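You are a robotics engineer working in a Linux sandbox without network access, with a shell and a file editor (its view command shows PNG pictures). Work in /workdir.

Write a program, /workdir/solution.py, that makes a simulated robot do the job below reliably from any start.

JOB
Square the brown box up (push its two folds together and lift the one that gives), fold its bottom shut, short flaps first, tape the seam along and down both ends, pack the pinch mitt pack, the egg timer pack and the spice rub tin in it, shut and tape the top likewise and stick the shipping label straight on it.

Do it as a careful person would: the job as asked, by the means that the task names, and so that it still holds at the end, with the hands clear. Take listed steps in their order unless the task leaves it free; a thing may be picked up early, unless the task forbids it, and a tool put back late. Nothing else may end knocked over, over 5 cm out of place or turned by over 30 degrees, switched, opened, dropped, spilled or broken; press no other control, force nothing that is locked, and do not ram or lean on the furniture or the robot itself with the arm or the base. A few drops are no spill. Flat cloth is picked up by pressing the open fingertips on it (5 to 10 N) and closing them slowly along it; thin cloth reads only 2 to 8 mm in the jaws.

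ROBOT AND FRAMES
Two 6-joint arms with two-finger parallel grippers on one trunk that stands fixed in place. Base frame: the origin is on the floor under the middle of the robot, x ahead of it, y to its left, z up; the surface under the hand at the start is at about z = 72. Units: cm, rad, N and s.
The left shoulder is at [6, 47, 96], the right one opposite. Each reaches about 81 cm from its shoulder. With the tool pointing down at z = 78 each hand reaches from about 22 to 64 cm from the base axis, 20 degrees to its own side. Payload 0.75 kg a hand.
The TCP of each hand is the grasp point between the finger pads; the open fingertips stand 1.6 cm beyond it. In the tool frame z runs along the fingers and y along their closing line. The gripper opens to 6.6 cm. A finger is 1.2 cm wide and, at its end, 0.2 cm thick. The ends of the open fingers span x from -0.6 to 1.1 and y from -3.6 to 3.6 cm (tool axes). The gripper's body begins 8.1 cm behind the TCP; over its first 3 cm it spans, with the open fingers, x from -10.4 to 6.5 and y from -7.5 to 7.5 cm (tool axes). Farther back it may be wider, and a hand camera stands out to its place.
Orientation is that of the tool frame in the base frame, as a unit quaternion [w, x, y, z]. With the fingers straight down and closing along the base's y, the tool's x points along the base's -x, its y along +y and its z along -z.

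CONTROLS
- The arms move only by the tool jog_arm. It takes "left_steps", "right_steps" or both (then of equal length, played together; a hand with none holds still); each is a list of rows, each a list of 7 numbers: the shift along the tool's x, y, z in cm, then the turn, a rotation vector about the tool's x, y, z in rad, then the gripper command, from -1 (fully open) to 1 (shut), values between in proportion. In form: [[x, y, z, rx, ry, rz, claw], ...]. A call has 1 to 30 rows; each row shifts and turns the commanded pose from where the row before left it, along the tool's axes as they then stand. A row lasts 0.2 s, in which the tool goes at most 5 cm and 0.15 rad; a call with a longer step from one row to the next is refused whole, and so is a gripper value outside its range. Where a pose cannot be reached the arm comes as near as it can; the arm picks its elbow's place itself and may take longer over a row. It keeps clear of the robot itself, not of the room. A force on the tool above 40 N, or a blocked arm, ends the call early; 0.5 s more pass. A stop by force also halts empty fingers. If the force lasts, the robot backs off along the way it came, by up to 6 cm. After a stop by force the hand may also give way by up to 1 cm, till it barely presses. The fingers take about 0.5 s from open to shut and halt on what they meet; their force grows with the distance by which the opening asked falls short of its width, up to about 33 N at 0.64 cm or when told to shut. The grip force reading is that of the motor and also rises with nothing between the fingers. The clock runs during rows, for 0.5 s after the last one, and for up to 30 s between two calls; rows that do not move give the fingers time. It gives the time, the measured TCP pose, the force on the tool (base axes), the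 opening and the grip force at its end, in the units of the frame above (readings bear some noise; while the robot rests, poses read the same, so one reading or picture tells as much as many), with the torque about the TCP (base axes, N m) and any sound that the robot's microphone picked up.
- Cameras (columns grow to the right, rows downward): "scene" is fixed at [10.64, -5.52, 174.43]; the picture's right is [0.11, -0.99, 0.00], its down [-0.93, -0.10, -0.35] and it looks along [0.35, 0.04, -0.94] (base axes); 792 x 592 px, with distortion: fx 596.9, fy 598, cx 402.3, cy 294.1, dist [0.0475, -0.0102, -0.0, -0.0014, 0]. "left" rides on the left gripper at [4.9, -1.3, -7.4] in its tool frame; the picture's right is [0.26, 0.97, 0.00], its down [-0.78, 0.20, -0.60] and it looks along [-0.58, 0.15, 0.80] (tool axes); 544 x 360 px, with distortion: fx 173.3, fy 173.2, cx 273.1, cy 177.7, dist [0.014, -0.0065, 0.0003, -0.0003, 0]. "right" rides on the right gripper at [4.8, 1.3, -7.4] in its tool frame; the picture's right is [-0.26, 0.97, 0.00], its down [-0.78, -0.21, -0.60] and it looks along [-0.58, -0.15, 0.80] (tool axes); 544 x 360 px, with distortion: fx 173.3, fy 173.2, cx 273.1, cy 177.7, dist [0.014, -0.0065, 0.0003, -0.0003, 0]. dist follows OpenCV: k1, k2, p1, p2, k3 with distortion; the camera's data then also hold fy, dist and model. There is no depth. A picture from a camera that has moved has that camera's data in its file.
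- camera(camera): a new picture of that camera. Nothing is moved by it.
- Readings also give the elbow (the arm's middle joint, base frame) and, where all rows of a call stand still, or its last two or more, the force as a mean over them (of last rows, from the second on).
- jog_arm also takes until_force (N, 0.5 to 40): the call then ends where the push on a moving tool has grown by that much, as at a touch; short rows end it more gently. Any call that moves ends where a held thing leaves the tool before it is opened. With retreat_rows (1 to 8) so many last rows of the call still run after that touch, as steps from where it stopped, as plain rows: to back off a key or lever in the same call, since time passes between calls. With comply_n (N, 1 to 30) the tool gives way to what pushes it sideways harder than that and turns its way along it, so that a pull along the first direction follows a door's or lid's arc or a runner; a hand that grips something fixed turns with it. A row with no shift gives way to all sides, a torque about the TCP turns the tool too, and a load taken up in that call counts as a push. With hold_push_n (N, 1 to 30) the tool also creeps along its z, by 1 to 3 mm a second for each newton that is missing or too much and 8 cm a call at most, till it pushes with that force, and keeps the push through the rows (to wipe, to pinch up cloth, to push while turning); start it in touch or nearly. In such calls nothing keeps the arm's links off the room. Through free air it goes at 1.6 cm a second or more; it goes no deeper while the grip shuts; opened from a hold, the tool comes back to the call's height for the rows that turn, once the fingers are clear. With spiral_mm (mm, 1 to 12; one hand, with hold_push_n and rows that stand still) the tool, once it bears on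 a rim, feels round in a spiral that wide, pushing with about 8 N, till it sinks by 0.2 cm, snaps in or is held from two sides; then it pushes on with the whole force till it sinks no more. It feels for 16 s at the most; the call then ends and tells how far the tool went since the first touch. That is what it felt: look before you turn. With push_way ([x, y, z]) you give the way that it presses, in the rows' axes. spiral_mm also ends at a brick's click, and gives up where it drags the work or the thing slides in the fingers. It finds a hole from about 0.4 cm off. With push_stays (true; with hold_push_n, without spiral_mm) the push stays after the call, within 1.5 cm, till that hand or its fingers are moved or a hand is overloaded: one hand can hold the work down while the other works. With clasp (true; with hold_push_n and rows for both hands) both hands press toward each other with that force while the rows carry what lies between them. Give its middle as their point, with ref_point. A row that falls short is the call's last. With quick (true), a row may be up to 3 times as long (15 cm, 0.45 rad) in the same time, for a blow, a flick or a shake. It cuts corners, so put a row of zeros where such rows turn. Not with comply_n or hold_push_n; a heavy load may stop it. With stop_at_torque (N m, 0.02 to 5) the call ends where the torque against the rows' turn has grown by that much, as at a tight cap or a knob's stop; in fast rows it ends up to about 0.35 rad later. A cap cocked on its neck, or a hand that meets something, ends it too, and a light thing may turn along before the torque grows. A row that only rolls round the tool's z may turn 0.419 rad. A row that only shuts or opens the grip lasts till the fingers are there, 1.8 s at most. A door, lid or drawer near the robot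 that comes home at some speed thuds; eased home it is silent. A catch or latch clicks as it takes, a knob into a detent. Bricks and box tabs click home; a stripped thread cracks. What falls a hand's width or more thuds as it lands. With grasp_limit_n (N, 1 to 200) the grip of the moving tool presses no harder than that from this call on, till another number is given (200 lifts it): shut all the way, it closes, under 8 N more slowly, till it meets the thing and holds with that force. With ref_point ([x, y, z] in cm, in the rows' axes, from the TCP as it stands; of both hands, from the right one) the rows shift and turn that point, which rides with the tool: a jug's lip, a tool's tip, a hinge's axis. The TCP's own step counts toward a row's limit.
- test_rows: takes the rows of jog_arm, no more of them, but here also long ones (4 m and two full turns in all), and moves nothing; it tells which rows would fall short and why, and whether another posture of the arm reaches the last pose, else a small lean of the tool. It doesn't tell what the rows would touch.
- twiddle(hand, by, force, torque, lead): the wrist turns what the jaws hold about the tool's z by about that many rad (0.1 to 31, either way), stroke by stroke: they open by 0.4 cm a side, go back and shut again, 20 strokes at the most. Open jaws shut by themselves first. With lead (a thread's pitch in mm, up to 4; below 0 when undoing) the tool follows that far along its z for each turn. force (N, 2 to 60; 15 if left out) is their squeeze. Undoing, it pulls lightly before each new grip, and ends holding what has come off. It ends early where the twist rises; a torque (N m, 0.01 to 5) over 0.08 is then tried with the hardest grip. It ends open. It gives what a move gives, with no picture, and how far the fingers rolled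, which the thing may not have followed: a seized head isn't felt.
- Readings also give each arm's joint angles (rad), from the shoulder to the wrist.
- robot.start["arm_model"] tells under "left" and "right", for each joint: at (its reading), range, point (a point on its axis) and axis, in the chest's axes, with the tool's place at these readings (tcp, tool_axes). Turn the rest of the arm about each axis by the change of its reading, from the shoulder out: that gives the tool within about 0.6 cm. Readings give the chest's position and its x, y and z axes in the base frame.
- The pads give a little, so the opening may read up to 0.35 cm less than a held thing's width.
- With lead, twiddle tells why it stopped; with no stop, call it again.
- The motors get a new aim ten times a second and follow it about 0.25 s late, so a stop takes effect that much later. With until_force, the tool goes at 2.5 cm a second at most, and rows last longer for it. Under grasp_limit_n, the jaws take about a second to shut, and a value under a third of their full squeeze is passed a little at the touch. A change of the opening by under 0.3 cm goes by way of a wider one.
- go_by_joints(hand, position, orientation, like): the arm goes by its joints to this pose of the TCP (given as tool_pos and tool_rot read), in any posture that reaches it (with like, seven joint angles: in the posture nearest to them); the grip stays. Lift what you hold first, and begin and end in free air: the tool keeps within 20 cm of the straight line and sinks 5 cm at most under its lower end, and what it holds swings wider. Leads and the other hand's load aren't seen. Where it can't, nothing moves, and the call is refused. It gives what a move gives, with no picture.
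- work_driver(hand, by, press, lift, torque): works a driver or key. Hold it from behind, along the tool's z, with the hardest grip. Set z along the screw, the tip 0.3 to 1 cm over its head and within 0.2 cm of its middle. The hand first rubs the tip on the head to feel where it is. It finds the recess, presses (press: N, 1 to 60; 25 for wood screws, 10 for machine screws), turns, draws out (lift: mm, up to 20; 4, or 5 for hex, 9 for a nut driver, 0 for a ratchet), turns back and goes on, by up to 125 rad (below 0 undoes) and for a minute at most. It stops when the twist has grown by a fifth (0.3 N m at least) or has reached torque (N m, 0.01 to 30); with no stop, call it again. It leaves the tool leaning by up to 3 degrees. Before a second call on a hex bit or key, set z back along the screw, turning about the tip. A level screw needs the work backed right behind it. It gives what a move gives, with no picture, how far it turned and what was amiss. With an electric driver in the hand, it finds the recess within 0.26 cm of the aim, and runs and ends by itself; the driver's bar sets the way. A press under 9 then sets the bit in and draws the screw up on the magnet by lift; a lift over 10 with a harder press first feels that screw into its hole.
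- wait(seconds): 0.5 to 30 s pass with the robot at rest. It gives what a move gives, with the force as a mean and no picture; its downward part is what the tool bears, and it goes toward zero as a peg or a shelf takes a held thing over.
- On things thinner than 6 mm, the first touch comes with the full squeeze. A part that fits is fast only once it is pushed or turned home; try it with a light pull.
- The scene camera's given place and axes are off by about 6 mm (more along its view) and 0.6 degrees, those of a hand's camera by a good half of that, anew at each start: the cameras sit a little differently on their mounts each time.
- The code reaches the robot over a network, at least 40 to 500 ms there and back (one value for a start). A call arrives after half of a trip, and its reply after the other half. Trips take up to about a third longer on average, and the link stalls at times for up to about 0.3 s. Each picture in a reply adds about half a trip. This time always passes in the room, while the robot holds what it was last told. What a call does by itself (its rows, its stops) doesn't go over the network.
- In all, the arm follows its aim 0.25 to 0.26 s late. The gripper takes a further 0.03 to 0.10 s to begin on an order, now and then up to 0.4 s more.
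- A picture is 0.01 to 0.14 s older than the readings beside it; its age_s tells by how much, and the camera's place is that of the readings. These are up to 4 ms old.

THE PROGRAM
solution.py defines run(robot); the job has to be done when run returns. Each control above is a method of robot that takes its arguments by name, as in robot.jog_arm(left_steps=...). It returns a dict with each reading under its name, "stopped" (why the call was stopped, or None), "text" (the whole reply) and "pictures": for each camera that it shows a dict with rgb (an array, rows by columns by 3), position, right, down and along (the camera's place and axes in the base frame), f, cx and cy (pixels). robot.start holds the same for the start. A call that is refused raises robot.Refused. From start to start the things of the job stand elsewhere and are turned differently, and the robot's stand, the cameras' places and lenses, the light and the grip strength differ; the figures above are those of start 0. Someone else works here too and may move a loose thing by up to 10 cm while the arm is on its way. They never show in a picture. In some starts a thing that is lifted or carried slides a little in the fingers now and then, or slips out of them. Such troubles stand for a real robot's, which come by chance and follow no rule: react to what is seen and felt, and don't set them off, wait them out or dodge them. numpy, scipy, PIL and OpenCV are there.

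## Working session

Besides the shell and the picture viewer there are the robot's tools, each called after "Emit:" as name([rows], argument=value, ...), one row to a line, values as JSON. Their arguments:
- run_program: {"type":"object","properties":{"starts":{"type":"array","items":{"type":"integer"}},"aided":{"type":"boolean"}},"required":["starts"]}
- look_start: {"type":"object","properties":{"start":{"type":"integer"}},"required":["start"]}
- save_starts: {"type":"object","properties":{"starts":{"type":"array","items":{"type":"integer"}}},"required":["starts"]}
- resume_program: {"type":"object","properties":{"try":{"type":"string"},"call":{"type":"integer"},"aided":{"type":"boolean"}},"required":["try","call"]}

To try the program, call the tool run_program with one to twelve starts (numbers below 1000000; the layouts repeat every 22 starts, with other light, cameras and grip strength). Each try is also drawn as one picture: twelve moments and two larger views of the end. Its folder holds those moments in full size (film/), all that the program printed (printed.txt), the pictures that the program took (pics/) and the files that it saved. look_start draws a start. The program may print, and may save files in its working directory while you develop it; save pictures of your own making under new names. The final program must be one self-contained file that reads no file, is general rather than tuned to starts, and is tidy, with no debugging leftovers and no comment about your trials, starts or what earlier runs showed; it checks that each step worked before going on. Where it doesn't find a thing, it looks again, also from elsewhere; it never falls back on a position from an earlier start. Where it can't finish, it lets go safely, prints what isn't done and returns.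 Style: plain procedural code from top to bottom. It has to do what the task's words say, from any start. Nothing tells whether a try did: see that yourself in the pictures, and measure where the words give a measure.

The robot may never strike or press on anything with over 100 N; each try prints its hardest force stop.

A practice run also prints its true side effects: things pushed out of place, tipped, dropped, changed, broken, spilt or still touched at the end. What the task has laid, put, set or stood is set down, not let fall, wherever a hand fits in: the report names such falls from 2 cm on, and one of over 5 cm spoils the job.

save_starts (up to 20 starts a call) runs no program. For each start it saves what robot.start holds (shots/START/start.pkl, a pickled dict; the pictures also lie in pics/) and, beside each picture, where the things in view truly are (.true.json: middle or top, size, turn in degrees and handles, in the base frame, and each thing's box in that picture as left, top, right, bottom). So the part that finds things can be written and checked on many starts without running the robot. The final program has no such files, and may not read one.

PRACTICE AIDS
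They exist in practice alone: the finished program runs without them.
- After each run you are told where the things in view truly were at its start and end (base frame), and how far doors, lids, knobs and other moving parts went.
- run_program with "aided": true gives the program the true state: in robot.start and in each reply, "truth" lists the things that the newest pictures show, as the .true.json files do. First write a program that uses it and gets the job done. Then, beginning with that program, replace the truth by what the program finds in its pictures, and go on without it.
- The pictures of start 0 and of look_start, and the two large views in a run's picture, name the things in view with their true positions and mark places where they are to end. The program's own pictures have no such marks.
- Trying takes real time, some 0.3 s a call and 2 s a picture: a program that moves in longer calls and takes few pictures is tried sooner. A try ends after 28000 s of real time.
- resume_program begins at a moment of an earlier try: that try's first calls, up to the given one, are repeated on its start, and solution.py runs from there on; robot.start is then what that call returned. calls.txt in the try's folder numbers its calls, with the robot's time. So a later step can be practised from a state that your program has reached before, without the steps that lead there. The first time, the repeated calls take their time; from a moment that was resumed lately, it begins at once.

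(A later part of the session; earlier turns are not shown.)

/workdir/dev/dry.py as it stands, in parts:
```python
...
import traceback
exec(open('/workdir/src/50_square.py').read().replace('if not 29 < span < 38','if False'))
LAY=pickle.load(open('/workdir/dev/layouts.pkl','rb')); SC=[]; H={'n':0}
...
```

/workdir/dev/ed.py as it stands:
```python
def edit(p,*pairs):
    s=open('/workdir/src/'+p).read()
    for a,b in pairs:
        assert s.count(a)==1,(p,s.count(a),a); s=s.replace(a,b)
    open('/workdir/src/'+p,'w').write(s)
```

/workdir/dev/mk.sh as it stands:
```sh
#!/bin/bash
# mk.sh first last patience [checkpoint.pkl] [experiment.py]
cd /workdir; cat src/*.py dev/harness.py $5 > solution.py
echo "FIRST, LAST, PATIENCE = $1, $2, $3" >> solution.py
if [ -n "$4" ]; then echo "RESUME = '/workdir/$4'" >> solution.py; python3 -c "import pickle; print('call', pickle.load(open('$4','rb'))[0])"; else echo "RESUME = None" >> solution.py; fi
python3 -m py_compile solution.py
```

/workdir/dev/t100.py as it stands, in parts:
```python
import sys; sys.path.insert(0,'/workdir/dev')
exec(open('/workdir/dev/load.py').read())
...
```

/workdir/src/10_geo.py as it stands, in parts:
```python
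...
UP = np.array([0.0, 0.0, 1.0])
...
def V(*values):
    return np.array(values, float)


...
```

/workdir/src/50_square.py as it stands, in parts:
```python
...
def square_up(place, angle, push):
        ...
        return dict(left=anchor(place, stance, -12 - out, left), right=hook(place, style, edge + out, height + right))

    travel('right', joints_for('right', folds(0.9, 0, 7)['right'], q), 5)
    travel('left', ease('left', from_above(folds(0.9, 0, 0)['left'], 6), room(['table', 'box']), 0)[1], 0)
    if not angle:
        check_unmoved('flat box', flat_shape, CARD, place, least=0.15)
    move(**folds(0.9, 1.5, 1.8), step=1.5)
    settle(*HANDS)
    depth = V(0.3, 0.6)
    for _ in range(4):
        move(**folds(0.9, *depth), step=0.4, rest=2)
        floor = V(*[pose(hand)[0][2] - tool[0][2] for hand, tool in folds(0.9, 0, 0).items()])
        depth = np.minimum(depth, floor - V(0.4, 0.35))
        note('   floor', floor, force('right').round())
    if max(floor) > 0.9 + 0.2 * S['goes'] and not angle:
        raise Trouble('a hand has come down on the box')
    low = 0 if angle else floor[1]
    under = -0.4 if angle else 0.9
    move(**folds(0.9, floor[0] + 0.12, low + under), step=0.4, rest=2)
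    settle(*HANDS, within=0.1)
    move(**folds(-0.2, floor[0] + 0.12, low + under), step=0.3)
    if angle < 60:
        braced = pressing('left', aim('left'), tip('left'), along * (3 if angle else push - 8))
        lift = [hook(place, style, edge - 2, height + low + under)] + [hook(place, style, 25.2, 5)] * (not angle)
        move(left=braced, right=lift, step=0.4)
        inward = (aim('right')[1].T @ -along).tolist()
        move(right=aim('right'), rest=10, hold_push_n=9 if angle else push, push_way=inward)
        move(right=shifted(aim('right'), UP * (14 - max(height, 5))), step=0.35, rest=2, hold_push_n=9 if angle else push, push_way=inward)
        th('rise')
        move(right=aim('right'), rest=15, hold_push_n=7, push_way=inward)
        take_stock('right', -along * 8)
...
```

```bash
cd /workdir && python3 - <<'E'
import sys; sys.path.insert(0,'/workdir/dev'); from ed import edit
edit('50_square.py',
("    depth = V(0.3, 0.6)\n    for _ in range(4):","    depth = V(-0.3, 0.55)\n    for _ in range(5):"),
("along * (3 if angle else push - 8))","along * (3 if angle else push - 8) - UP * 4)"))
E
dev/mk.sh 0 2 3; cat src/60_gun.py
```

```text
# ---------------------------------------------------------------- the tape gun
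# A grip is the tool's pose in the gun's axes.

GUN_TO_TOOL = frame(-UP, V(0, 1, 0))
SHALLOW, DEEP = at_tip(V(-5.5, -1.7, -2.45), GUN_TO_TOOL), (V(-5.8, -1.7, -3.9), GUN_TO_TOOL)
GUN = np.vstack([circle(ROLLER, 1.2)[::2] + UP * w for w in (-2.9, 2.6)] + [circle(ROLL, 5.5) + UP * w for w in (-2.5, 2.5)]
                + [[(u, v, w) for v in (-2.8, -0.6) for u, w in ((-4, -2.9), (-15.3, -1.5), (-15.3, 1.5))]])


def gun_tool(roller, G, grip):
    """The tool pose that puts the held gun's roller at a point, with the gun's axes G."""
    return roller + G @ (grip[0] - ROLLER), G @ grip[1]


def carry_gun(grip):
    S['gun grip'] = grip
    S['held']['right'] = (GUN - grip[0]) @ grip[1]
    S['weight']['right'] = (V(3, -0.5, 0) - grip[0]) @ grip[1], UP * 4.0


def upright(heading, lean):
    """The gun's axes when it stands on its roller and leans toward a level heading (rad), the way it is drawn."""
    way = rz(heading)[:, 0]
    u, w = -UP * cosd(lean) - way * sind(lean), np.cross(UP, way)
    return np.column_stack([u, np.cross(w, u), w])


def roll_over(place, grip):
    """Tool poses that come down to the lying gun, roll it up with its head resting on the table, and lift it upright.

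    Also returns the joint angles to begin from.
    """
    G0, foot = standing(place)
    p = foot + G0 @ ((grip[0] + V(0, 0.2, 0)) * V(1, 1, 0))
    solid = np.vstack([GUN - grip[0], (hand_points('right', 1.5) + V(0, 0, 0.45)) @ grip[1].T])

    def way(swing):
        tools = []
        for angle in range(0, 91, 10):
            heading = place[2] + np.radians(swing) * angle / 90
            G = rz(heading) @ turn((1, 0, 0), angle) @ turn((0, 0, 1), -np.interp(angle, (45, 90), (0, 20)))
            tools.append((p - UP * (solid @ G.T)[:, 2].min() - G0[:, 1] * 3 * angle / 90, G @ grip[1]))
        lifted = tools[-1][0] + UP * 17 + G0[:, 0] * 6, upright(heading + np.pi, 20) @ grip[1]
        return from_above(tools[0], 7) + tools[1:] + [lifted, shifted(lifted, V(-2, 8, 8))]

    swing, q = choose('right', way, (0, -12, 12, -24, 24, -36, 36, -48, -60), ['gun', 'table'], 1.5)
    return way(swing), q


def take_gun():
    """Grips the gun's handle where it lies and rolls it upright."""
    def above(place):
        note_gun(place)
        return roll_over(place, SHALLOW)[1], 5.0

    seen = look_for('tape gun', 'right', find_gun, S['gun'], 12, distance=24)
    place = hover_over('tape gun', 'right', above, find_gun, seen)
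    if not S['goes'] and np.hypot(*(place - S['gun place'])[:2]) > 4:
        S['gun place'] = place
    way = roll_over(place, SHALLOW)[0][1:]
    move(right=shifted(way[0], UP * 3), step=1.5)
    settle('right')
    check_unmoved('tape gun', gun_shape, RED, place, ['right'], -1)
    move(right=way[0], step=1)
    settle('right')
    set_grip('right', 0)
    show('gun', ['right'])
    check_grip('right', 'tape gun', 1.2, 2.8)
    del S['room']['gun']
    move(right=way[1:-2], step=1, twist=0.08)
    carry_gun(SHALLOW)
    S['put back']['right'] = lay_gun
    move(right=way[-2:], step=1.5, twist=0.1)
    check_grip('right', 'tape gun', 1.2, 2.8)


def deepen_grip():
    """The left hand holds the gun while the right takes it deeper in its fingers, where it cannot twist."""
    G, roller = upright(np.pi, 10), V(36, -10, 99)
    travel('right', gun_tool(roller, G, S['gun grip']))
    settle('right')
    grasp = roller + G @ (V(-12.1, -1.7, 0) - ROLLER), frame(G[:, 2], -G[:, 1])
    shallow, deep = gun_tool(roller, G, SHALLOW), gun_tool(roller, G, DEEP)
    travel('left', shifted(grasp, -G[:, 2] * 8), 5.0)
    settle('left')
    state('before handover', 'left')
    check_grip('right', 'tape gun', 1.2, 2.8)
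    move(left=grasp, step=1.2)
    set_grip('left', 0)
    show('both')
    check_grip('left', 'tape gun', 1.2, 2.8)
    del S['weight']['right']
    set_grip('right', 3.6)
    move(right=[shifted(shallow, -G[:, 0] * 0.7), shifted(deep, -G[:, 0] * 0.3), deep], step=0.5, rest=2, until_force=40)
    show('in')
    went_in = np.linalg.norm(pose('right')[0] - deep[0]) < 0.9
    if not went_in:
        move(right=shallow, step=0.5, until_force=40)
    set_grip('right', 0)
    carry_gun(DEEP if went_in else SHALLOW)
    set_grip('left', 5)
    move(left=shifted(grasp, -G[:, 2] * 12), step=2)
    show('deep')
    check_grip('right', 'tape gun', 0.7, 2.4 * went_in)


def lay_gun():
    """Lays the gun down on its side where it belongs."""
    way = roll_over(S['gun place'], S['gun grip'])[0][:0:-1]
    travel('right', ease('right', way)[1])
    move(right=[way[1], shifted(way[2], UP * 3)], step=1.5, twist=0.1)
    touch('right', -UP * 2.5, 22, 0.5)
    heights = np.linspace(aim('right')[0][2] - way[2][0][2] - 0.2, 0.3, len(way) - 4)
    note('   gun down', heights[0])
    move(right=[shifted(tool, UP * height) for tool, height in zip(way[3:-1], heights)] + way[-1:], step=1, twist=0.08)
    show('laid', ['right'])
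    forget_load('right')
    set_grip('right', 2.6)
    set_grip('right', 5)
    move(right=shifted(way[-1], UP * 9), step=1.5)
    note_gun(S['gun place'])
    note_gun(look_for('tape gun', 'right', find_gun, S['gun'], 12, distance=24))


def fetch_gun():
    """Finds the gun wherever it has come to lie, and slides it back to its place by the handle, stroke by stroke."""
    def way(style):
        share, lean, side = style
        stands = [standing(S['gun'] + by * share * k / 8) for k in range(9)]
        tools = [at_tip(foot + G @ V(-7 + min(lean, 0) / 8, -1.7, 0.9), frame(leaning(G[:, 0], lean), G[:, 1] * side)) for G, foot in stands]
        return [shifted(tools[0], UP * 9), *tools, shifted(tools[-1], UP * 9)]

    for _ in range(5):
        note_gun(look_for('tape gun', 'right', find_gun, S['gun'], 22, 180, distance=30))
        note_gun(look_for('tape gun', 'right', find_gun, S['gun'], 8))
        by = np.r_[(S['gun place'] - S['gun'])[:2], wrap(S['gun place'][2] - S['gun'][2])]
        if np.hypot(*by[:2]) < 4 and abs(by[2]) < np.radians(20):
            return
        styles = list(itertools.product((1, 0.6, 0.3), (0, 15, -15, 30, -30), (1, -1)))
        style, q = choose('right', way, styles, ['gun', 'table'], 5.5)
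        tools = way(style)
        travel('right', q, 5.5)
        settle('right')
        move(right=tools[1], step=1)
        set_grip('right', 0)
        check_grip('right', 'tape gun', 1.2, 3)
        move(right=tools[2:-1], step=1, twist=0.08)
        set_grip('right', 5.5)
        move(right=tools[-1], step=1.5)
    raise Trouble('the tape gun is not back in its place')


# ---------------------------------------------------------------- taping
# A stop of the roller is how much nearer than the box's middle it is, how far above the top, and the gun's lean.

END_LEANS = {'upside down': 55, 'upright': 52}  # they keep the blade off the near end, and the hand off the bench


def roller_pose(place, top, near, height, lean):
    middle, along, _ = box_axes(place)
    return middle - along * near + UP * (top + height), upright(place[2] + np.pi, lean)


def taping_ease(place, top):
    """How easily the right arm draws the gun over a box at this place, and from which joint angles."""
    stops = ((-4, 9, 15), (-15.5, 4, 17), (-15.7, -4.8, 17), (-12.3, 1.6, 17), (11.5, 1.2, 30),
             (13.6, -1.5, 55), (13.6, -5.5, END_LEANS[S['stance']]), (17, -5, 30), (18, 5, 20))
    poses, blocks = [roller_pose(place, top, *stop) for stop in stops], room(['box', 'gun', 'table'])
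    score, q = ease('right', [gun_tool(*one, DEEP) for one in poses], blocks, 1.5)
    return min(score, 0.4 + clearance(np.vstack([roller + (GUN - ROLLER) @ G.T for roller, G in poses]), blocks) / 3), q


def taping_place(rim):
    def ease_at(place):
        return min(fold_ease(place, rim, False), taping_ease(place, rim)[0] + 0.3)

    return best_place(V(39.5, -14, np.radians(3)), (38.5, 39.5, 40.5), np.arange(-20, -10, 1.5), (0, 3, 6), ease_at)


def pinning_ways(place, top):
    """Two ways for the open left hand: down astride the near part of the seam, and from there over to the left flap."""
    middle, along, across = box_axes(place)

    def ways(style):
        first, second, dip = style

        def tool(near, left, height, angle, lean=50):
            back = -along * cosd(angle) + across * sind(angle)
            return at_tip(middle - along * near + across * left + UP * (top + height), frame(leaning(-back, lean), np.cross(back, UP)))

        return ([tool(6, 0, height, first) for height in (8, 2.5, 0)],
                [tool(6, 0, 4, first), tool(6, 9, 4, first, dip), tool(3, 11, 4, 60, dip), tool(0, 5.8, 3, second), tool(0, 5.8, 0, second)])

    styles = [(first, second, dip) for dip in (30, 50) for second in (90, 100, 80) for first in (25, 18, 33)]
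    style, q = choose('left', lambda style: sum(ways(style), []), styles, ['box'], 6.6)
    return (q, *ways(style))


def press_down(hand, tool, newtons):
    """Presses the fingertips down with a force, on a surface that is about where this pose has them."""
    for _ in range(2):
        move(**{hand: pressing(hand, tool, tool[0] + tool[1][:, 2] * 1.6, -UP * newtons)}, step=0.5, rest=2)
        lower = tool[0][2] - pose(hand)[0][2]
        note('     press', hand, round(-lower, 2), force(hand).round())
        if lower < 0.25:
            return
        tool = shifted(tool, -UP * min(lower, 1))


def line_gun_up(top):
    """Holds the gun over the seam, and measures with the left camera how it sits in the hand."""
    travel('right', taping_ease(S['box'], top)[1])
    settle('right')
    p, R = pose('right')

    def placed(slip):
        G = R @ DEEP[1].T @ rot(slip[3:])
        return G, p - G @ (DEEP[0] - slip[[0, 2, 1]])

    def shape(slip):
        stand = placed(slip)
        return joined(outline([(TAPE_ROLL, *stand), (TAPE_END, *stand)]), outline([(HANDLE, *stand)], [(TAPE_ROLL, *stand)]))

    G, middle = placed(np.zeros(6))
    cams = [watch('left', middle + G @ V(6, -2, 0), 19, np.degrees(S['box'][2]) + heading, (15, 30, 0)) for heading in (175, 150)]
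    slip, match = refined(cams, shape, lambda cam: np.maximum(ORANGE(cam), RED(cam)), np.zeros(6), (1, 1, 0.3, 0.02, 0.08, 0.02), 1.5)
    G, middle = placed(slip)
    note('   gun slip', slip[:3], np.degrees(slip[3:]), round(match, 2), 'ERR', 'red tape gun' in H['truth'] and (middle - H['truth']['red tape gun']['centre']) @ G)
    if match < 0.35:
        raise Trouble('the tape gun does not sit in the hand as it should')
    carry_gun(((p - middle) @ G, G.T @ R))


def draw_tape(place, top):
    """Draws the tape up the far end, along the seam and down the near end, and cuts it there."""
    middle, along, across = box_axes(place)
    off = np.zeros(2)  # how much nearer and higher than expected the roller meets the box
    start = -4.1 if S['stance'] == 'upright' else -4.8  # on the upright box, just above the end of the bottom's tape

    def roller_at(near, height, lean, toward=0.0, upward=0.0):
        point, G = roller_pose(place, top, near + off[0], height + off[1], lean)
        return pressing('right', gun_tool(point, G, S['gun grip']), point, -along * toward + UP * upward)

    def roller():
        p, R = pose('right')
        return p + R @ S['gun grip'][1].T @ (ROLLER - S['gun grip'][0])

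    def nearness():
        return (middle - roller()) @ along

    def twist():
        return V(*S['reading']['right_wrist_torque']) @ across

    def draw(*stops, step=0.5, rest=1):
        """Returns how far above the top the roller has got."""
        move(right=[roller_at(*stop) for stop in stops], step=step, twist=0.06, rest=rest)
        note(str(V(*stops[-1])), '[%d] roller a %.2f z %.2f y %.2f' % (H['n'], (middle - roller()) @ along, roller()[2] - TABLE - top, (roller() - middle) @ across), 'F', force('right').round(), 'T %.2f' % twist(), gap('right'), off)
        return roller()[2] - TABLE - top - off[1]

    def press_on_wall(*stop):
        """The twist on the wrist tells how hard the roller presses; where it pries the fingers apart, that has to do."""
        free, shut, lever, inward = twist(), gap('right'), (pose('right')[0] - roller())[2] / 100, np.sign(stop[3])
        for _ in range(4):
            draw(stop, rest=3)
            missing = (stop[3] + (twist() - free) / lever) * inward
            note('     missing %.1f' % missing)
            if missing < 1.2 or gap('right') > shut + 0.11:
                return
            if (nearness() - stop[0]) * inward > 2.2:
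                break
            off[0] += inward * missing / 2.6
        raise Trouble('the box slides away from the tape gun')

    draw((-13, 8, 17), (-15.5, 4, 17), (-15.7, 1, 17), step=2)
    q, astride, aside = pinning_ways(place, top)
    travel('left', q, 6.6)
    check_box_unmoved()
    settle('left')
    move(left=astride[1], step=0.7)
    press_down('left', astride[2], 20)
    draw((-15.7, start, 17), step=1)
    settle('right')
    S['heard'] = ''
    press_on_wall(-13.6, start, 17, 6.2)
    late = np.clip(nearness() + 12.9, 0, 1.5)
    lag = -0.8 - draw((-13.6, -0.8, 17, 6.2, 2))
    note('     stretch far end')
    if 'rip' not in S['heard']:
        raise Trouble('no tape came off the roll on the far end')
    corner = [(-13.4, 0.2 + lag, 17, 5, 2), (-12.9, 1.0 + lag, 17, 3.5, 2), (-12.3, 1.6 + lag, 17, 1.5, 2), (-11.5, 1.6 + lag, 17, 0.5)]
    for off[:] in late + V(0, 0.6, 1.2):
        draw(*corner)
        height, corner = draw((-11.5, 1.2, 17, 0.5, -10), rest=2), corner[-2:]
        if nearness() > -11.95 + late:
            break
    else:
        raise Trouble('the tape gun does not get round the far edge')
    off[1] += np.clip(height - 1.2, -1.5, 1.2)
    draw((-11.5, 1.2, 17, 0.5, -10), (-2, 1.2, 17, 0.5, -10))
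    off[0] = 0
    move(left=aside[:-1], grips={'left': 3.0}, step=2)
    settle('left')
    press_down('left', aside[-1], 21)
    off[1] += np.clip(draw((7, 1.2, 23, 0.5, -10)) - 1.2, -0.6, 0.6)
    draw((10.5, 1.2, 25, 0.5, -10), (11.3, 1.2, 30, 0.5, -7))
    note('     stretch seam')
    draw((12.8, 0.9, 40, 0, -3), (14, -0.3, 53), rest=0)
    while draw((14.4, -1.5, 55), rest=2) > -0.7:
        off[0] += 0.7
        if off[0] > 3:
            raise Trouble('the tape gun does not get round the near edge')
    press_on_wall(13.6, -1.5, 55, -6.2)
    draw((13.6, -5.5, END_LEANS[S['stance']], -6.2, -1))
    note('     stretch near end')
    draw((13.6, -5.5, 34, -3))
    draw((17, -5, 30), (18, 5, 20), step=1)
    move(left=shifted(aim('left'), across * 8 + UP * 10), step=2)


def tape_contrast(cam, top):
    """How well the tape stands out from the card beside it, at points down the near wall and along the seam."""
    place = refined([cam], box_shape(S['stance']), CARD, S['box'], (0.3, 0.3, 0.02, 0.02, 0.01, 0.01, 0.01, 0.01))[0]
    middle, along, across = box_axes(place)
    stretches = [(-along * LONG - UP * down, -along) for down in np.arange(1.2, 4.9, 0.3)]
    line, normals = np.swapaxes(stretches + [(along * out, UP) for out in range(-11, 12)], 0, 1)
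    line = line + middle + UP * top
    pixels = project(cam, line[:, None] + across * V(-1.1, -0.7, 0.7, 1.1, -4.4, -3.8, 3.8, 4.4)[:, None])
    colour = np.log(sample(cam['soft'], pixels) + 8)
    seen = (sample(cam['free'], pixels).min(1) > 0.5) & (((cam['position'] - line) * normals).sum(1) > 3)
    differs = np.linalg.norm(colour[:, :4].mean(1) - colour[:, 4:].mean(1), axis=1) * seen
    note('   tape', H['n'], (place - S['box'])[:3], *[' '.join('%d' % (100 * x) for x in part[::2]) + ' |' for part in np.split(differs, [13])])
    return differs


def seam_is_taped(top):
    """Tells whether the flaps stay shut and the tape shows along the seam and down the near end."""
    if find_box(*[(box_numbers(S['box'], 90, long), S['stance']) for long in (90, 50)]):
        return False
    middle, along, _ = box_axes(S['box'])
    shows = 0
    for near, distance, heading, rise in ((LONG, 11, 195, 48), (2, 16, 200, 70), (LONG, 11, 230, 45), (0, 16, 260, 55)):
        cam = watch('right', middle - along * near + UP * top, distance, np.degrees(S['box'][2]) + heading, (rise, rise + 10), [-1])
        shows = np.maximum(shows, tape_contrast(cam, top))
        if shows.min() > 0.16:
            return True
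    return False


def tape_seam():
    top = RIMS[S['stance']] + 0.12
    if S['goes']:
        taped = seam_is_taped(top)
        succeeds(fetch_gun)
        if taped:
            return
    bring_box(taping_place(RIMS[S['stance']]), 2.5, 6)
    take_gun()
    deepen_grip()
    line_gun_up(top)
    draw_tape(S['box'][:3], top)
    th('taped')
    lay_gun()
    if not seam_is_taped(top):
        raise Trouble('the tape has not stuck all the way')
```

Emit:
run_program(starts=[338,350,22,308,130,120], aided=true)

```text
start 338: the program ran to its end; ended at 337 s after 160 calls; force stops 0; side effects: none; picture: runs/110_start338/film.png
truly, at the start (base frame, cm): brown box middle [43.7, -8.9, 72.2], turned -87.0 degrees; pinch mitt pack middle [44.3, 13.6, 74.4], turned 19.0 degrees; brown box inside top [39.2, -9.1, 80.3], turned -87.0 degrees; egg timer pack middle [40.7, 21.9, 74.2], turned 23.0 degrees; spice rub tin middle [37.2, 30.3, 74.4], turned 23.0 degrees; shipping label middle [67.0, 22.5, 79.5], turned -112.0 degrees; prize tray middle [40.7, 21.9, 72.4], turned 23.0 degrees; brown box front bottom flap middle [34.6, -9.4, 72.2], turned to 0.0 degrees (shut 90.0, open 0.0); brown box left bottom flap middle [34.7, -5.3, 72.8], turned to 0.0 degrees (shut 90.0, open 0.0); brown box back bottom flap middle [35.4, -25.3, 73.1], turned to 0.0 degrees (shut 90.0, open 0.0); brown box left wall middle [43.5, -4.9, 72.8], turned to 2.0 degrees (shut 90.0, open 0.0); brown box back wall middle [44.5, -24.9, 73.1], turned to 178.0 degrees (shut 90.0, open 0.0); brown box right bottom flap middle [36.0, -29.3, 72.5], turned to -0.0 degrees (shut 90.0, open 0.0); brown box left top flap middle [52.2, -4.4, 72.8], turned to 0.0 degrees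 (shut 90.0, open 0.0); brown box right wall middle [44.8, -28.9, 72.5], turned to 2.0 degrees (shut 90.0, open 0.0); brown box front top flap middle [52.8, -8.4, 72.2], turned to 0.0 degrees (shut 90.0, open 0.0)
truly, at the end (base frame, cm): brown box middle [41.4, -12.8, 72.2], turned -98.0 degrees; pinch mitt pack middle [44.3, 13.6, 74.4], turned 19.0 degrees; egg timer pack middle [40.7, 21.9, 74.2], turned 23.0 degrees; spice rub tin middle [37.2, 30.3, 74.4], turned 23.0 degrees; shipping label middle [67.0, 22.5, 79.5], turned -112.0 degrees; brown box right bottom flap middle [31.1, -23.1, 80.3], turned to -0.1 degrees (shut 90.0, open 0.0); brown box right wall middle [39.7, -24.4, 80.4], turned to 93.5 degrees (shut 90.0, open 0.0); brown box back bottom flap middle [32.5, -10.5, 88.5], turned to 0.3 degrees (shut 90.0, open 0.0); brown box back wall middle [41.5, -11.8, 88.5], turned to 86.5 degrees (shut 90.0, open 0.0); brown box right top flap middle [48.4, -25.6, 80.3], turned to 0.1 degrees (shut 90.0, open 0.0); brown box back top flap middle [50.6, -13.1, 88.5], turned to 0.3 degrees (shut 90.0, open 0.0); red tape gun middle [42.8, -46.3, 74.9], turned -18.0 degrees; prize tray middle [40.7, 21.9, 72.4], turned 23.0 degrees; brown box front bottom flap middle [32.3, -11.5, 72.2], turned to 0.2 degrees (shut 90.0, open 0.0); brown box left bottom flap middle [34.5, 1.0, 80.3], turned to 0.1 degrees (shut 90.0, open 0.0); brown box front top flap middle [50.4, -14.1, 72.2], turned to 0.1 degrees (shut 90.0, open 0.0)
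truly, parts that move: brown box front bottom flap turns from 90 (shut) to 0 (open) degrees: 0 at the start, 0 to 0.2 on the way, 0.2 at the end; brown box left bottom flap turns from 90 (shut) to 0 (open) degrees: 0 at the start, 0 to 0.1 on the way, 0.1 at the end; brown box back bottom flap turns from 90 (shut) to 0 (open) degrees: 0 at the start, 0 to 0.3 on the way, 0.3 at the end; brown box left wall turns from 90 (shut) to 0 (open) degrees: 2 at the start, 2 to 135 on the way, 93.5 at the end; brown box back wall turns from 90 (shut) to 0 (open) degrees: 178 at the start, 45 to 178 on the way, 86.5 at the end; brown box right bottom flap turns from 90 (shut) to 0 (open) degrees: -0 at the start, -0.1 to -0 on the way, -0.1 at the end; brown box left top flap turns from 90 (shut) to 0 (open) degrees: 0 at the start, 0 to 0.1 on the way, 0.1 at the end; brown box right wall turns from 90 (shut) to 0 (open) degrees: 2 at the start, 2 to 135 on the way, 93.5 at the end
Trouble: the box did not open
The box is packed, taped and labelled.

start 350: the program ran to its end; ended at 428 s after 184 calls; force stops 0; side effects: none; picture: runs/110_start350/film.png
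truly, at the start (base frame, cm): brown box middle [28.3, -30.8, 72.2], turned -68.0 degrees; pinch mitt pack middle [36.7, 0.6, 74.4], turned 11.0 degrees; brown box inside top [24.1, -32.5, 80.3], turned -68.0 degrees; egg timer pack middle [34.5, 9.3, 74.2], turned 14.0 degrees; spice rub tin middle [32.2, 18.2, 74.4], turned 14.0 degrees; shipping label middle [53.8, 2.1, 79.5], turned -79.0 degrees; prize tray middle [34.5, 9.3, 72.4], turned 14.0 degrees; brown box back top flap middle [42.7, -42.3, 73.1], turned to 0.0 degrees (shut 90.0, open 0.0); brown box front top flap middle [36.8, -27.5, 72.2], turned to 0.0 degrees (shut 90.0, open 0.0); brown box back wall middle [34.2, -45.7, 73.1], turned to 178.0 degrees (shut 90.0, open 0.0); brown box left top flap middle [34.9, -23.9, 72.8], turned to 0.0 degrees (shut 90.0, open 0.0); brown box left wall middle [26.8, -27.1, 72.8], turned to 2.0 degrees (shut 90.0, open 0.0); label feeder middle [56.3, 2.6, 75.7], turned -79.0 degrees; brown box back bottom flap middle [25.7, -49.1, 73.1], turned to 0.0 degrees (shut 90.0, open 0.0); brown box front bottom flap middle [19.8, -34.2, 72.2], turned to 0.0 degrees (shut 90.0, open 0.0); brown box left bottom flap middle [18.7, -30.3, 72.8], turned to 0.0 degrees (shut 90.0, open 0.0)
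truly, at the end (base frame, cm): brown box middle [34.5, -24.2, 72.2], turned -88.0 degrees; pinch mitt pack middle [36.7, 0.6, 74.4], turned 11.0 degrees; egg timer pack middle [34.5, 9.3, 74.2], turned 14.0 degrees; spice rub tin middle [32.2, 18.2, 74.4], turned 14.0 degrees; shipping label middle [53.8, 2.1, 79.5], turned -79.0 degrees; brown box back bottom flap middle [25.3, -23.4, 88.5], turned to 0.0 degrees (shut 90.0, open 0.0); brown box back wall middle [34.4, -23.1, 88.5], turned to 86.3 degrees (shut 90.0, open 0.0); brown box back top flap middle [43.6, -22.8, 88.5], turned to 0.4 degrees (shut 90.0, open 0.0); brown box right bottom flap middle [26.1, -36.1, 80.3], turned to -0.0 degrees (shut 90.0, open 0.0); brown box right wall middle [34.9, -35.8, 80.4], turned to 93.7 degrees (shut 90.0, open 0.0); brown box right top flap middle [43.6, -35.5, 80.3], turned to -0.1 degrees (shut 90.0, open 0.0); brown box left bottom flap middle [25.3, -11.8, 80.3], turned to 0.0 degrees (shut 90.0, open 0.0); brown box left wall middle [34.0, -11.5, 80.3], turned to 93.7 degrees (shut 90.0, open 0.0); brown box front bottom flap middle [25.3, -24.5, 72.2], turned to 0.1 degrees (shut 90.0, open 0.0); brown box left top flap middle [42.8, -11.2, 80.3], turned to 0.2 degrees (shut 90.0, open 0.0); prize tray middle [34.5, 9.3, 72.4], turned 14.0 degrees
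truly, parts that move: brown box back top flap turns from 90 (shut) to 0 (open) degrees: 0 at the start, 0 to 0.5 on the way, 0.4 at the end; brown box front top flap turns from 90 (shut) to 0 (open) degrees: 0 at the start, 0 to 0.1 on the way, 0.1 at the end; brown box back wall turns from 90 (shut) to 0 (open) degrees: 178 at the start, 45 to 178 on the way, 86.3 at the end; brown box left top flap turns from 90 (shut) to 0 (open) degrees: 0 at the start, 0 to 0.2 on the way, 0.2 at the end; brown box left wall turns from 90 (shut) to 0 (open) degrees: 2 at the start, 2 to 135 on the way, 93.7 at the end; brown box back bottom flap turns from 90 (shut) to 0 (open) degrees: 0 at the start, 0 to 0 on the way, 0 at the end; brown box front bottom flap turns from 90 (shut) to 0 (open) degrees: 0 at the start, 0 to 0.1 on the way, 0.1 at the end; brown box left bottom flap turns from 90 (shut) to 0 (open) degrees: 0 at the start, 0 to 0 on the way, 0 at the end
Trouble: the flat box has been moved
The box is packed, taped and labelled.

start 22: the program ran to its end; ended at 262 s after 119 calls; force stops 0; side effects: none; picture: runs/110_start22/film.png
truly, at the start (base frame, cm): brown box middle [42.2, -10.6, 72.2], turned -104.0 degrees; pinch mitt pack middle [43.0, 27.9, 74.4], turned 145.0 degrees; brown box inside top [37.9, -9.4, 80.3], turned -104.0 degrees; egg timer pack middle [38.3, 20.2, 74.2], turned 148.0 degrees; spice rub tin middle [33.5, 12.4, 74.4], turned 148.0 degrees; shipping label middle [68.7, 14.6, 79.5], turned -86.0 degrees; brown box left wall middle [43.2, -6.7, 72.8], turned to 2.0 degrees (shut 90.0, open 0.0); brown box left bottom flap middle [34.7, -4.5, 72.8], turned to 0.0 degrees (shut 90.0, open 0.0);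 brown box front bottom flap middle [33.3, -8.3, 72.2], turned to -0.0 degrees (shut 90.0, open 0.0); brown box left top flap middle [51.7, -8.9, 72.8], turned to 0.0 degrees (shut 90.0, open 0.0); brown box front top flap middle [51.0, -12.8, 72.2], turned to 0.0 degrees (shut 90.0, open 0.0); brown box back wall middle [38.2, -26.0, 73.1], turned to 178.0 degrees (shut 90.0, open 0.0); brown box back bottom flap middle [29.3, -23.7, 73.1], turned to 0.0 degrees (shut 90.0, open 0.0); brown box back top flap middle [47.0, -28.3, 73.1], turned to 0.0 degrees (shut 90.0, open 0.0); prize tray middle [38.3, 20.2, 72.4], turned 148.0 degrees; red tape gun middle [41.9, -45.5, 74.9], turned -17.0 degrees
truly, at the end (base frame, cm): pinch mitt pack middle [43.0, 27.9, 74.4], turned 145.0 degrees; egg timer pack middle [38.3, 20.2, 74.2], turned 148.0 degrees; spice rub tin middle [33.5, 12.4, 74.4], turned 148.0 degrees; shipping label middle [68.7, 14.6, 79.5], turned -86.0 degrees; brown box right bottom flap middle [31.1, -23.9, 80.3], turned to -0.0 degrees (shut 90.0, open 0.0); brown box right wall middle [39.8, -24.9, 80.4], turned to 93.6 degrees (shut 90.0, open 0.0); brown box back bottom flap middle [32.3, -11.2, 88.5], turned to 0.0 degrees (shut 90.0, open 0.0); brown box back wall middle [41.4, -12.3, 88.5], turned to 86.4 degrees (shut 90.0, open 0.0); brown box right top flap middle [48.5, -26.0, 80.3], turned to 0.0 degrees (shut 90.0, open 0.0); brown box back top flap middle [50.4, -13.5, 88.5], turned to 0.0 degrees (shut 90.0, open 0.0); red tape gun middle [41.9, -45.5, 74.9], turned -17.0 degrees; prize tray middle [38.3, 20.2, 72.4], turned 148.0 degrees; brown box front bottom flap middle [32.2, -12.2, 72.3], turned to 1.2 degrees (shut 90.0,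 open 0.0); brown box left bottom flap middle [34.1, 0.3, 80.3], turned to 0.0 degrees (shut 90.0, open 0.0); brown box left wall middle [42.8, -0.8, 80.3], turned to 93.6 degrees (shut 90.0, open 0.0)
truly, parts that move: brown box left wall turns from 90 (shut) to 0 (open) degrees: 2 at the start, 2 to 135 on the way, 93.6 at the end; brown box left bottom flap turns from 90 (shut) to 0 (open) degrees: 0 at the start, 0 to 0 on the way, 0 at the end; brown box front bottom flap turns from 90 (shut) to 0 (open) degrees: -0 at the start, -0 to 2.3 on the way, 1.2 at the end; brown box left top flap turns from 90 (shut) to 0 (open) degrees: 0 at the start, 0 to 0 on the way, 0 at the end; brown box front top flap turns from 90 (shut) to 0 (open) degrees: 0 at the start, 0 to 0.3 on the way, 0.2 at the end; brown box back wall turns from 90 (shut) to 0 (open) degrees: 178 at the start, 45 to 178 on the way, 86.4 at the end; brown box back bottom flap turns from 90 (shut) to 0 (open) degrees: 0 at the start, 0 to 0 on the way, 0 at the end; brown box back top flap turns from 90 (shut) to 0 (open) degrees: 0 at the start, 0 to 0 on the way, 0 at the end
The box is packed, taped and labelled.

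start 308: the program ran to its end; ended at 271 s after 122 calls; force stops 0; side effects: none; picture: runs/110_start308/film.png
truly, at the start (base frame, cm): pinch mitt pack middle [43.0, 27.9, 74.4], turned 145.0 degrees; brown box inside top [37.9, -9.4, 80.3], turned -104.0 degrees; egg timer pack middle [38.3, 20.2, 74.2], turned 148.0 degrees; spice rub tin middle [33.5, 12.4, 74.4], turned 148.0 degrees; shipping label middle [68.7, 14.6, 79.5], turned -86.0 degrees; brown box left wall middle [43.2, -6.7, 72.8], turned to 2.0 degrees (shut 90.0, open 0.0); brown box front bottom flap middle [33.3, -8.3, 72.2], turned to -0.0 degrees (shut 90.0, open 0.0); brown box left bottom flap middle [34.7, -4.5, 72.8], turned to 0.0 degrees (shut 90.0, open 0.0); brown box back wall middle [38.2, -26.0, 73.1], turned to 178.0 degrees (shut 90.0, open 0.0); brown box left top flap middle [51.7, -8.9, 72.8], turned to 0.0 degrees (shut 90.0, open 0.0); brown box front top flap middle [51.0, -12.8, 72.2], turned to 0.0 degrees (shut 90.0, open 0.0); brown box back bottom flap middle [29.3, -23.7, 73.1], turned to 0.0 degrees (shut 90.0, open 0.0); brown box back top flap middle [47.0, -28.3, 73.1], turned to 0.0 degrees (shut 90.0, open 0.0); prize tray middle [38.3, 20.2, 72.4], turned 148.0 degrees; red tape gun middle [41.9, -45.5, 74.9], turned -17.0 degrees; box leaflet middle [78.8, -19.0, 85.3], turned -79.0 degrees
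truly, at the end (base frame, cm): pinch mitt pack middle [43.0, 27.9, 74.4], turned 145.0 degrees; egg timer pack middle [38.3, 20.2, 74.2], turned 148.0 degrees; spice rub tin middle [33.5, 12.4, 74.4], turned 148.0 degrees; shipping label middle [68.7, 14.6, 79.5], turned -86.0 degrees; brown box right bottom flap middle [30.8, -23.3, 80.3], turned to -0.0 degrees (shut 90.0, open 0.0); brown box right wall middle [39.5, -24.6, 80.4], turned to 93.7 degrees (shut 90.0, open 0.0); brown box back bottom flap middle [32.3, -10.7, 88.5], turned to 0.0 degrees (shut 90.0, open 0.0); brown box back wall middle [41.4, -12.1, 88.5], turned to 86.3 degrees (shut 90.0, open 0.0); brown box right top flap middle [48.1, -25.9, 80.3], turned to 0.0 degrees (shut 90.0, open 0.0); brown box back top flap middle [50.4, -13.4, 88.5], turned to 0.0 degrees (shut 90.0, open 0.0); red tape gun middle [41.9, -45.5, 74.9], turned -17.0 degrees; prize tray middle [38.3, 20.2, 72.4], turned 148.0 degrees; brown box front bottom flap middle [32.2, -11.7, 72.3], turned to 1.2 degrees (shut 90.0, open 0.0); brown box left bottom flap middle [34.4, 0.8, 80.3], turned to 0.0 degrees (shut 90.0, open 0.0); brown box left wall middle [43.1, -0.5, 80.3], turned to 93.7 degrees (shut 90.0, open 0.0)
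truly, parts that move: brown box left wall turns from 90 (shut) to 0 (open) degrees: 2 at the start, 2 to 135 on the way, 93.7 at the end; brown box front bottom flap turns from 90 (shut) to 0 (open) degrees: -0 at the start, -0 to 1.8 on the way, 1.2 at the end; brown box left bottom flap turns from 90 (shut) to 0 (open) degrees: 0 at the start, 0 to 0 on the way, 0 at the end; brown box back wall turns from 90 (shut) to 0 (open) degrees: 178 at the start, 45 to 178 on the way, 86.3 at the end; brown box left top flap turns from 90 (shut) to 0 (open) degrees: 0 at the start, 0 to 0 on the way, 0 at the end; brown box front top flap turns from 90 (shut) to 0 (open) degrees: 0 at the start, 0 to 0.3 on the way, 0.2 at the end; brown box back bottom flap turns from 90 (shut) to 0 (open) degrees: 0 at the start, 0 to 0 on the way, 0 at the end; brown box back top flap turns from 90 (shut) to 0 (open) degrees: 0 at the start, 0 to 0 on the way, 0 at the end
The box is packed, taped and labelled.

start 130: the program ran to its end; ended at 296 s after 157 calls; force stops 0; side effects: none; picture: runs/110_start130/film.png
truly, at the start (base frame, cm): brown box middle [28.3, -30.8, 72.2], turned -68.0 degrees; pinch mitt pack middle [36.7, 0.6, 74.4], turned 11.0 degrees; brown box inside top [24.1, -32.5, 80.3], turned -68.0 degrees; egg timer pack middle [34.5, 9.3, 74.2], turned 14.0 degrees; spice rub tin middle [32.2, 18.2, 74.4], turned 14.0 degrees; shipping label middle [53.8, 2.1, 79.5], turned -79.0 degrees; prize tray middle [34.5, 9.3, 72.4], turned 14.0 degrees; label feeder middle [56.3, 2.6, 75.7], turned -79.0 degrees; brown box back wall middle [34.2, -45.7, 73.1], turned to 178.0 degrees (shut 90.0, open 0.0); brown box back top flap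 middle [42.7, -42.3, 73.1], turned to 0.0 degrees (shut 90.0, open 0.0); brown box front top flap middle [36.8, -27.5, 72.2], turned to 0.0 degrees (shut 90.0, open 0.0); brown box right top flap middle [43.8, -46.2, 72.5], turned to -0.0 degrees (shut 90.0, open 0.0); brown box left wall middle [26.8, -27.1, 72.8], turned to 2.0 degrees (shut 90.0, open 0.0); brown box left top flap middle [34.9, -23.9, 72.8], turned to 0.0 degrees (shut 90.0, open 0.0); brown box back bottom flap middle [25.7, -49.1, 73.1], turned to 0.0 degrees (shut 90.0, open 0.0); brown box front bottom flap middle [19.8, -34.2, 72.2], turned to 0.0 degrees (shut 90.0, open 0.0)
truly, at the end (base frame, cm): brown box middle [34.1, -22.3, 72.2], turned -88.0 degrees; pinch mitt pack middle [36.7, 0.6, 74.4], turned 11.0 degrees; egg timer pack middle [34.5, 9.3, 74.2], turned 14.0 degrees; shipping label middle [53.8, 2.1, 79.5], turned -79.0 degrees; brown box back wall middle [34.1, -21.6, 88.5], turned to 87.7 degrees (shut 90.0, open 0.0); brown box back bottom flap middle [25.0, -21.9, 88.5], turned to 0.0 degrees (shut 90.0, open 0.0); brown box back top flap middle [43.2, -21.3, 88.5], turned to 0.4 degrees (shut 90.0, open 0.0); brown box right wall middle [34.5, -34.1, 80.4], turned to 92.3 degrees (shut 90.0, open 0.0); brown box right bottom flap middle [25.8, -34.4, 80.4], turned to -0.0 degrees (shut 90.0, open 0.0); brown box right top flap middle [43.2, -33.9, 80.4], turned to -0.1 degrees (shut 90.0, open 0.0); brown box left wall middle [33.7, -9.8, 80.4], turned to 92.3 degrees (shut 90.0, open 0.0); brown box left bottom flap middle [25.0, -10.1, 80.4], turned to 0.0 degrees (shut 90.0, open 0.0); brown box front bottom flap middle [25.0, -22.6, 72.2], turned to 0.1 degrees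 (shut 90.0, open 0.0); brown box left top flap middle [42.5, -9.5, 80.4], turned to 0.0 degrees (shut 90.0, open 0.0); brown box front top flap middle [43.2, -22.0, 72.2], turned to 0.1 degrees (shut 90.0, open 0.0); prize tray middle [34.5, 9.3, 72.4], turned 14.0 degrees
truly, parts that move: brown box back wall turns from 90 (shut) to 0 (open) degrees: 178 at the start, 45.7 to 178 on the way, 87.7 at the end; brown box back top flap turns from 90 (shut) to 0 (open) degrees: 0 at the start, 0 to 0.5 on the way, 0.4 at the end; brown box front top flap turns from 90 (shut) to 0 (open) degrees: 0 at the start, 0 to 0.1 on the way, 0.1 at the end; brown box right top flap turns from 90 (shut) to 0 (open) degrees: -0 at the start, -0.1 to -0 on the way, -0.1 at the end; brown box left wall turns from 90 (shut) to 0 (open) degrees: 2 at the start, 2 to 134.3 on the way, 92.3 at the end; brown box left top flap turns from 90 (shut) to 0 (open) degrees: 0 at the start, 0 to 0 on the way, 0 at the end; brown box back bottom flap turns from 90 (shut) to 0 (open) degrees: 0 at the start, 0 to 0 on the way, 0 at the end; brown box front bottom flap turns from 90 (shut) to 0 (open) degrees: 0 at the start, 0 to 0.1 on the way, 0.1 at the end
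The box is packed, taped and labelled.

start 120: the program ran to its end; ended at 287 s after 143 calls; force stops 0; side effects: none; picture: runs/110_start120/film.png
truly, at the start (base frame, cm): brown box middle [31.2, -16.4, 72.2], turned -64.0 degrees; pinch mitt pack middle [45.2, 24.9, 74.4], turned 136.0 degrees; brown box inside top [27.2, -18.3, 80.3], turned -64.0 degrees; egg timer pack middle [39.4, 18.0, 74.2], turned 140.0 degrees; spice rub tin middle [33.4, 11.0, 74.4], turned 140.0 degrees; shipping label middle [61.3, 15.7, 79.5], turned -102.0 degrees; brown box front top flap middle [39.5, -12.4, 72.2], turned to 0.0 degrees (shut 90.0, open 0.0); brown box left top flap middle [37.4, -9.0, 72.8], turned to 0.0 degrees (shut 90.0, open 0.0); brown box left wall middle [29.5, -12.7, 72.8], turned to 2.0 degrees (shut 90.0, open 0.0); brown box back top flap middle [46.4, -26.8, 73.1], turned to 0.0 degrees (shut 90.0, open 0.0); brown box back wall middle [38.1, -30.8, 73.1], turned to 178.0 degrees (shut 90.0, open 0.0); brown box front bottom flap middle [23.0, -20.3, 72.2], turned to 0.0 degrees (shut 90.0, open 0.0); brown box left bottom flap middle [21.6, -16.5, 72.8], turned to 0.0 degrees (shut 90.0, open 0.0); brown box right top flap middle [47.8, -30.6, 72.5], turned to -0.0 degrees (shut 90.0, open 0.0); brown box right wall middle [39.9, -34.4, 72.5], turned to 2.0 degrees (shut 90.0, open 0.0); brown box back bottom flap middle [29.9, -34.7, 73.1], turned to 0.0 degrees (shut 90.0, open 0.0)
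truly, at the end (base frame, cm): brown box middle [35.2, -18.2, 72.2], turned -91.0 degrees; pinch mitt pack middle [45.2, 24.9, 74.4], turned 136.0 degrees; egg timer pack middle [39.4, 18.0, 74.2], turned 140.0 degrees; spice rub tin middle [33.4, 11.0, 74.4], turned 140.0 degrees; shipping label middle [61.3, 15.7, 79.5], turned -102.0 degrees; brown box back bottom flap middle [26.1, -17.0, 88.5], turned to 0.0 degrees (shut 90.0, open 0.0); brown box back wall middle [35.3, -17.2, 88.5], turned to 86.4 degrees (shut 90.0, open 0.0); brown box right bottom flap middle [26.3, -29.7, 80.3], turned to -0.0 degrees (shut 90.0, open 0.0); brown box right wall middle [35.0, -29.9, 80.4], turned to 93.6 degrees (shut 90.0, open 0.0); brown box back top flap middle [44.4, -17.4, 88.5], turned to 0.4 degrees (shut 90.0, open 0.0); brown box right top flap middle [43.8, -30.1, 80.3], turned to -0.1 degrees (shut 90.0, open 0.0); brown box front bottom flap middle [26.1, -18.1, 72.3], turned to 1.3 degrees (shut 90.0, open 0.0); prize tray middle [39.4, 18.0, 72.4], turned 140.0 degrees; red tape gun middle [39.9, -54.1, 74.9], turned 17.0 degrees; brown box left bottom flap middle [26.7, -5.4, 80.3], turned to 0.0 degrees (shut 90.0, open 0.0); brown box left wall middle [35.5, -5.5, 80.3], turned to 93.6 degrees (shut 90.0, open 0.0)
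truly, parts that move: brown box front top flap turns from 90 (shut) to 0 (open) degrees: 0 at the start, 0 to 0.1 on the way, 0.1 at the end; brown box left top flap turns from 90 (shut) to 0 (open) degrees: 0 at the start, 0 to 0 on the way, 0 at the end; brown box left wall turns from 90 (shut) to 0 (open) degrees: 2 at the start, 2 to 135 on the way, 93.6 at the end; brown box back top flap turns from 90 (shut) to 0 (open) degrees: 0 at the start, 0 to 0.5 on the way, 0.4 at the end; brown box back wall turns from 90 (shut) to 0 (open) degrees: 178 at the start, 45 to 178 on the way, 86.4 at the end; brown box front bottom flap turns from 90 (shut) to 0 (open) degrees: 0 at the start, 0 to 3 on the way, 1.3 at the end; brown box left bottom flap turns from 90 (shut) to 0 (open) degrees: 0 at the start, 0 to 0 on the way, 0 at the end; brown box right top flap turns from 90 (shut) to 0 (open) degrees: -0 at the start, -0.1 to -0 on the way, -0.1 at the end
The box is packed, taped and labelled.
```

```bash
cd /workdir && dev/L 110 338 2 2 150 | grep -E "anchor|choose|floor|rise|span|TROUBLE|saw"; echo; dev/L 110 350 2 2 150 | grep -E "unmoved|TROUBLE|saw"; grep -n -B1 -A22 "^def check_unmoved" src/*.py | cut -d- -f3- | cut -c1-160
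```

```text
 saw [51] flat [43.71 -8.72 -87.09] ERR False [443 0.96] 
 choose left (np.float64(1.0), (-9, 0, 22, 0, 0))
 choose right (np.float64(0.99), (14, 4, 12, 0, 0))
 saw [69] flat [42.07 -11.05 -93.5 ] ERR False [442 0.96] 
 anchor (np.float64(-8.444073331770227), (22, 0, 150, 0), np.float64(86.55592666822977))
 choose right (np.float64(0.98), (13, -1, -3))
 floor [0.03 0.77] [-12 -3 15]
 floor [0.01 0.76] [-15 -4 22]
 floor [-0.01 0.76] [-15 -4 22]
 floor [-0.08 0.76] [-14 -4 22]
 floor [-0.1 0.76] [-14 -4 22]
# rise [89] t165 lw:2 | ([43.1, -9.5, 75.9], -93.0, 18)
rise [89] l tip [43.17 1.55 72.28] lag [2.61 1.95 0.19] [0 -0 3] F [-3 14 10] gap 0.0
rise [89] r tip [39.01 -33.12 86.53] lag [1.3 0.52 -0.02] [-2 -0 -3] F [-2 -17 -3] gap 5.22
 span 39.8279248140375
TROUBLE 91 Trouble the box did not open [('open_box', 1535), ('square_up', 1483)]
 saw [103] box [42.9 -7.79 -97.2 ] [85 1 0 -1 0] ERR [0.95 8.41 -0.26] [0.17 0.2 0.26 0.2 0.8 0.9 ] lw:2
 saw [110] flat [42.9 -8.08 -97.1 ] ERR False [466 0.97] 
 anchor (np.float64(-10.244073331770227), (22, 0, 150, 3), np.float64(86.55592666822977))
 choose right (np.float64(0.99), (13, -1, 0))
 floor [-0.1 0.78] [-13 -3 14]
 floor [-0.31 0.77] [-14 -4 20]
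 floor [-0.53 0.77] [-10 -4 21]
 floor [-0.57 0.77] [-10 -4 20]
 floor [-0.57 0.76] [-10 -4 20]
# rise [130] t267 lw:65 | ([43.5, -8.3, 72.3], -94.0, 0)
rise [130] l tip [47.63 4.03 71.67] lag [3.8 3.42 -0.03] [1 -0 4] F [-1 15 8] gap 0.0
rise [130] r tip [42.39 -24.73 88.11] lag [2.25 5.94 1.56] [-0 -2 -1] F [-7 -10 6] gap 5.09
 span 35.115251806321254
 saw [157] box [41.44 -12.67 -98.26] [-4 0 1 0 -1] ERR [-0.01 -0.37 -0.03] [0.81 0.48 0.17 0.26 0.17 0.15] lw:94

 saw [60] flat [27.99 -30.69 -69.06] ERR [-0.31 0.11 -1.06] [463 0.85] 
 unmoved flat box 0.27 0.41 [1.2 1.2 0 ]
 saw [75] flat [31.24 -27.32 -63.41] ERR [-0.26 0.08 -0.41] [491 0.93] 
 unmoved flat box 0.29 0.51 [1.2 0 0 ]
 saw [92] flat [33.59 -24.14 -56.75] ERR False [482 0.97] 
 unmoved flat box 0.43 0.65 [0 1.2 0 ]
 saw [111] flat [34.22 -22.05 -88.45] ERR [-0.18 -0.05 -0.45] [509 0.97] 
 unmoved flat box 0.4 0.65 [1.2 1.2 0 ]
TROUBLE 116 Trouble the flat box has been moved [('open_box', 1535), ('square_up', 1451), ('check_unmoved', 1045)]
 saw [128] box [34.22 -22.3 -89.04] [85 -3 2 -4 -1] ERR [-0.48 7.65 88.8 ] [0.2 0.13 0.31 0.45 0.8 0.82] lw:2
 saw [135] flat [34.23 -22.04 -88.48] ERR [-0.17 -0.04 -0.48] [536 0.97] 
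 unmoved flat box 0.39 0.66 [1.2 1.2 0 ]
 saw [181] box [34.34 -24.09 -88.75] [-3 1 2 -0 -5] ERR [-0.11 -0.44 -0.87] [0.7 0.55 0.19 0.23 0.14 0.17] lw:94

src/35_things.py:150:def check_unmoved(what, shape, tone, place, cameras=(*HANDS, 'scene'), least=0.3):
    """With a hand about to touch a thing, makes sure that it shows where it was seen, and no better elsewhere.

    The hands may hide much of it, so less is asked once it has been looked for anew.
    """
    cams = [look(name) for name in cameras]
    now = search(cams, shape, tone, place, 11, turns(24, 6), 1.2)
    before, after = (contrast(cams, shape(one), tone, 1) for one in (place, now))
    note('     unmoved', what, round(before, 2), round(after, 2), (now - place)[:3])
    elsewhere = np.linalg.norm((now - place)[:3] * V(1, 1, 12)) > 1.6 + S['goes'] and after > before + 0.2 + 0.1 * S['goes']
    if elsewhere or before < least - 0.15 * S['goes']:
        raise Trouble('the %s has been moved' % what)


def note_thing(name, place):
    S[name] = place
    S['room'][name] = [block((place[0], place[1], place[3] + SIZES[name][2] / 2), SIZES[name], rz(place[2]))]


def note_tray(place):
    S['tray'] = place
    S['room']['tray'] = [block(standing(place, 0.4)[1], TRAY, rz(place[2]))]
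```

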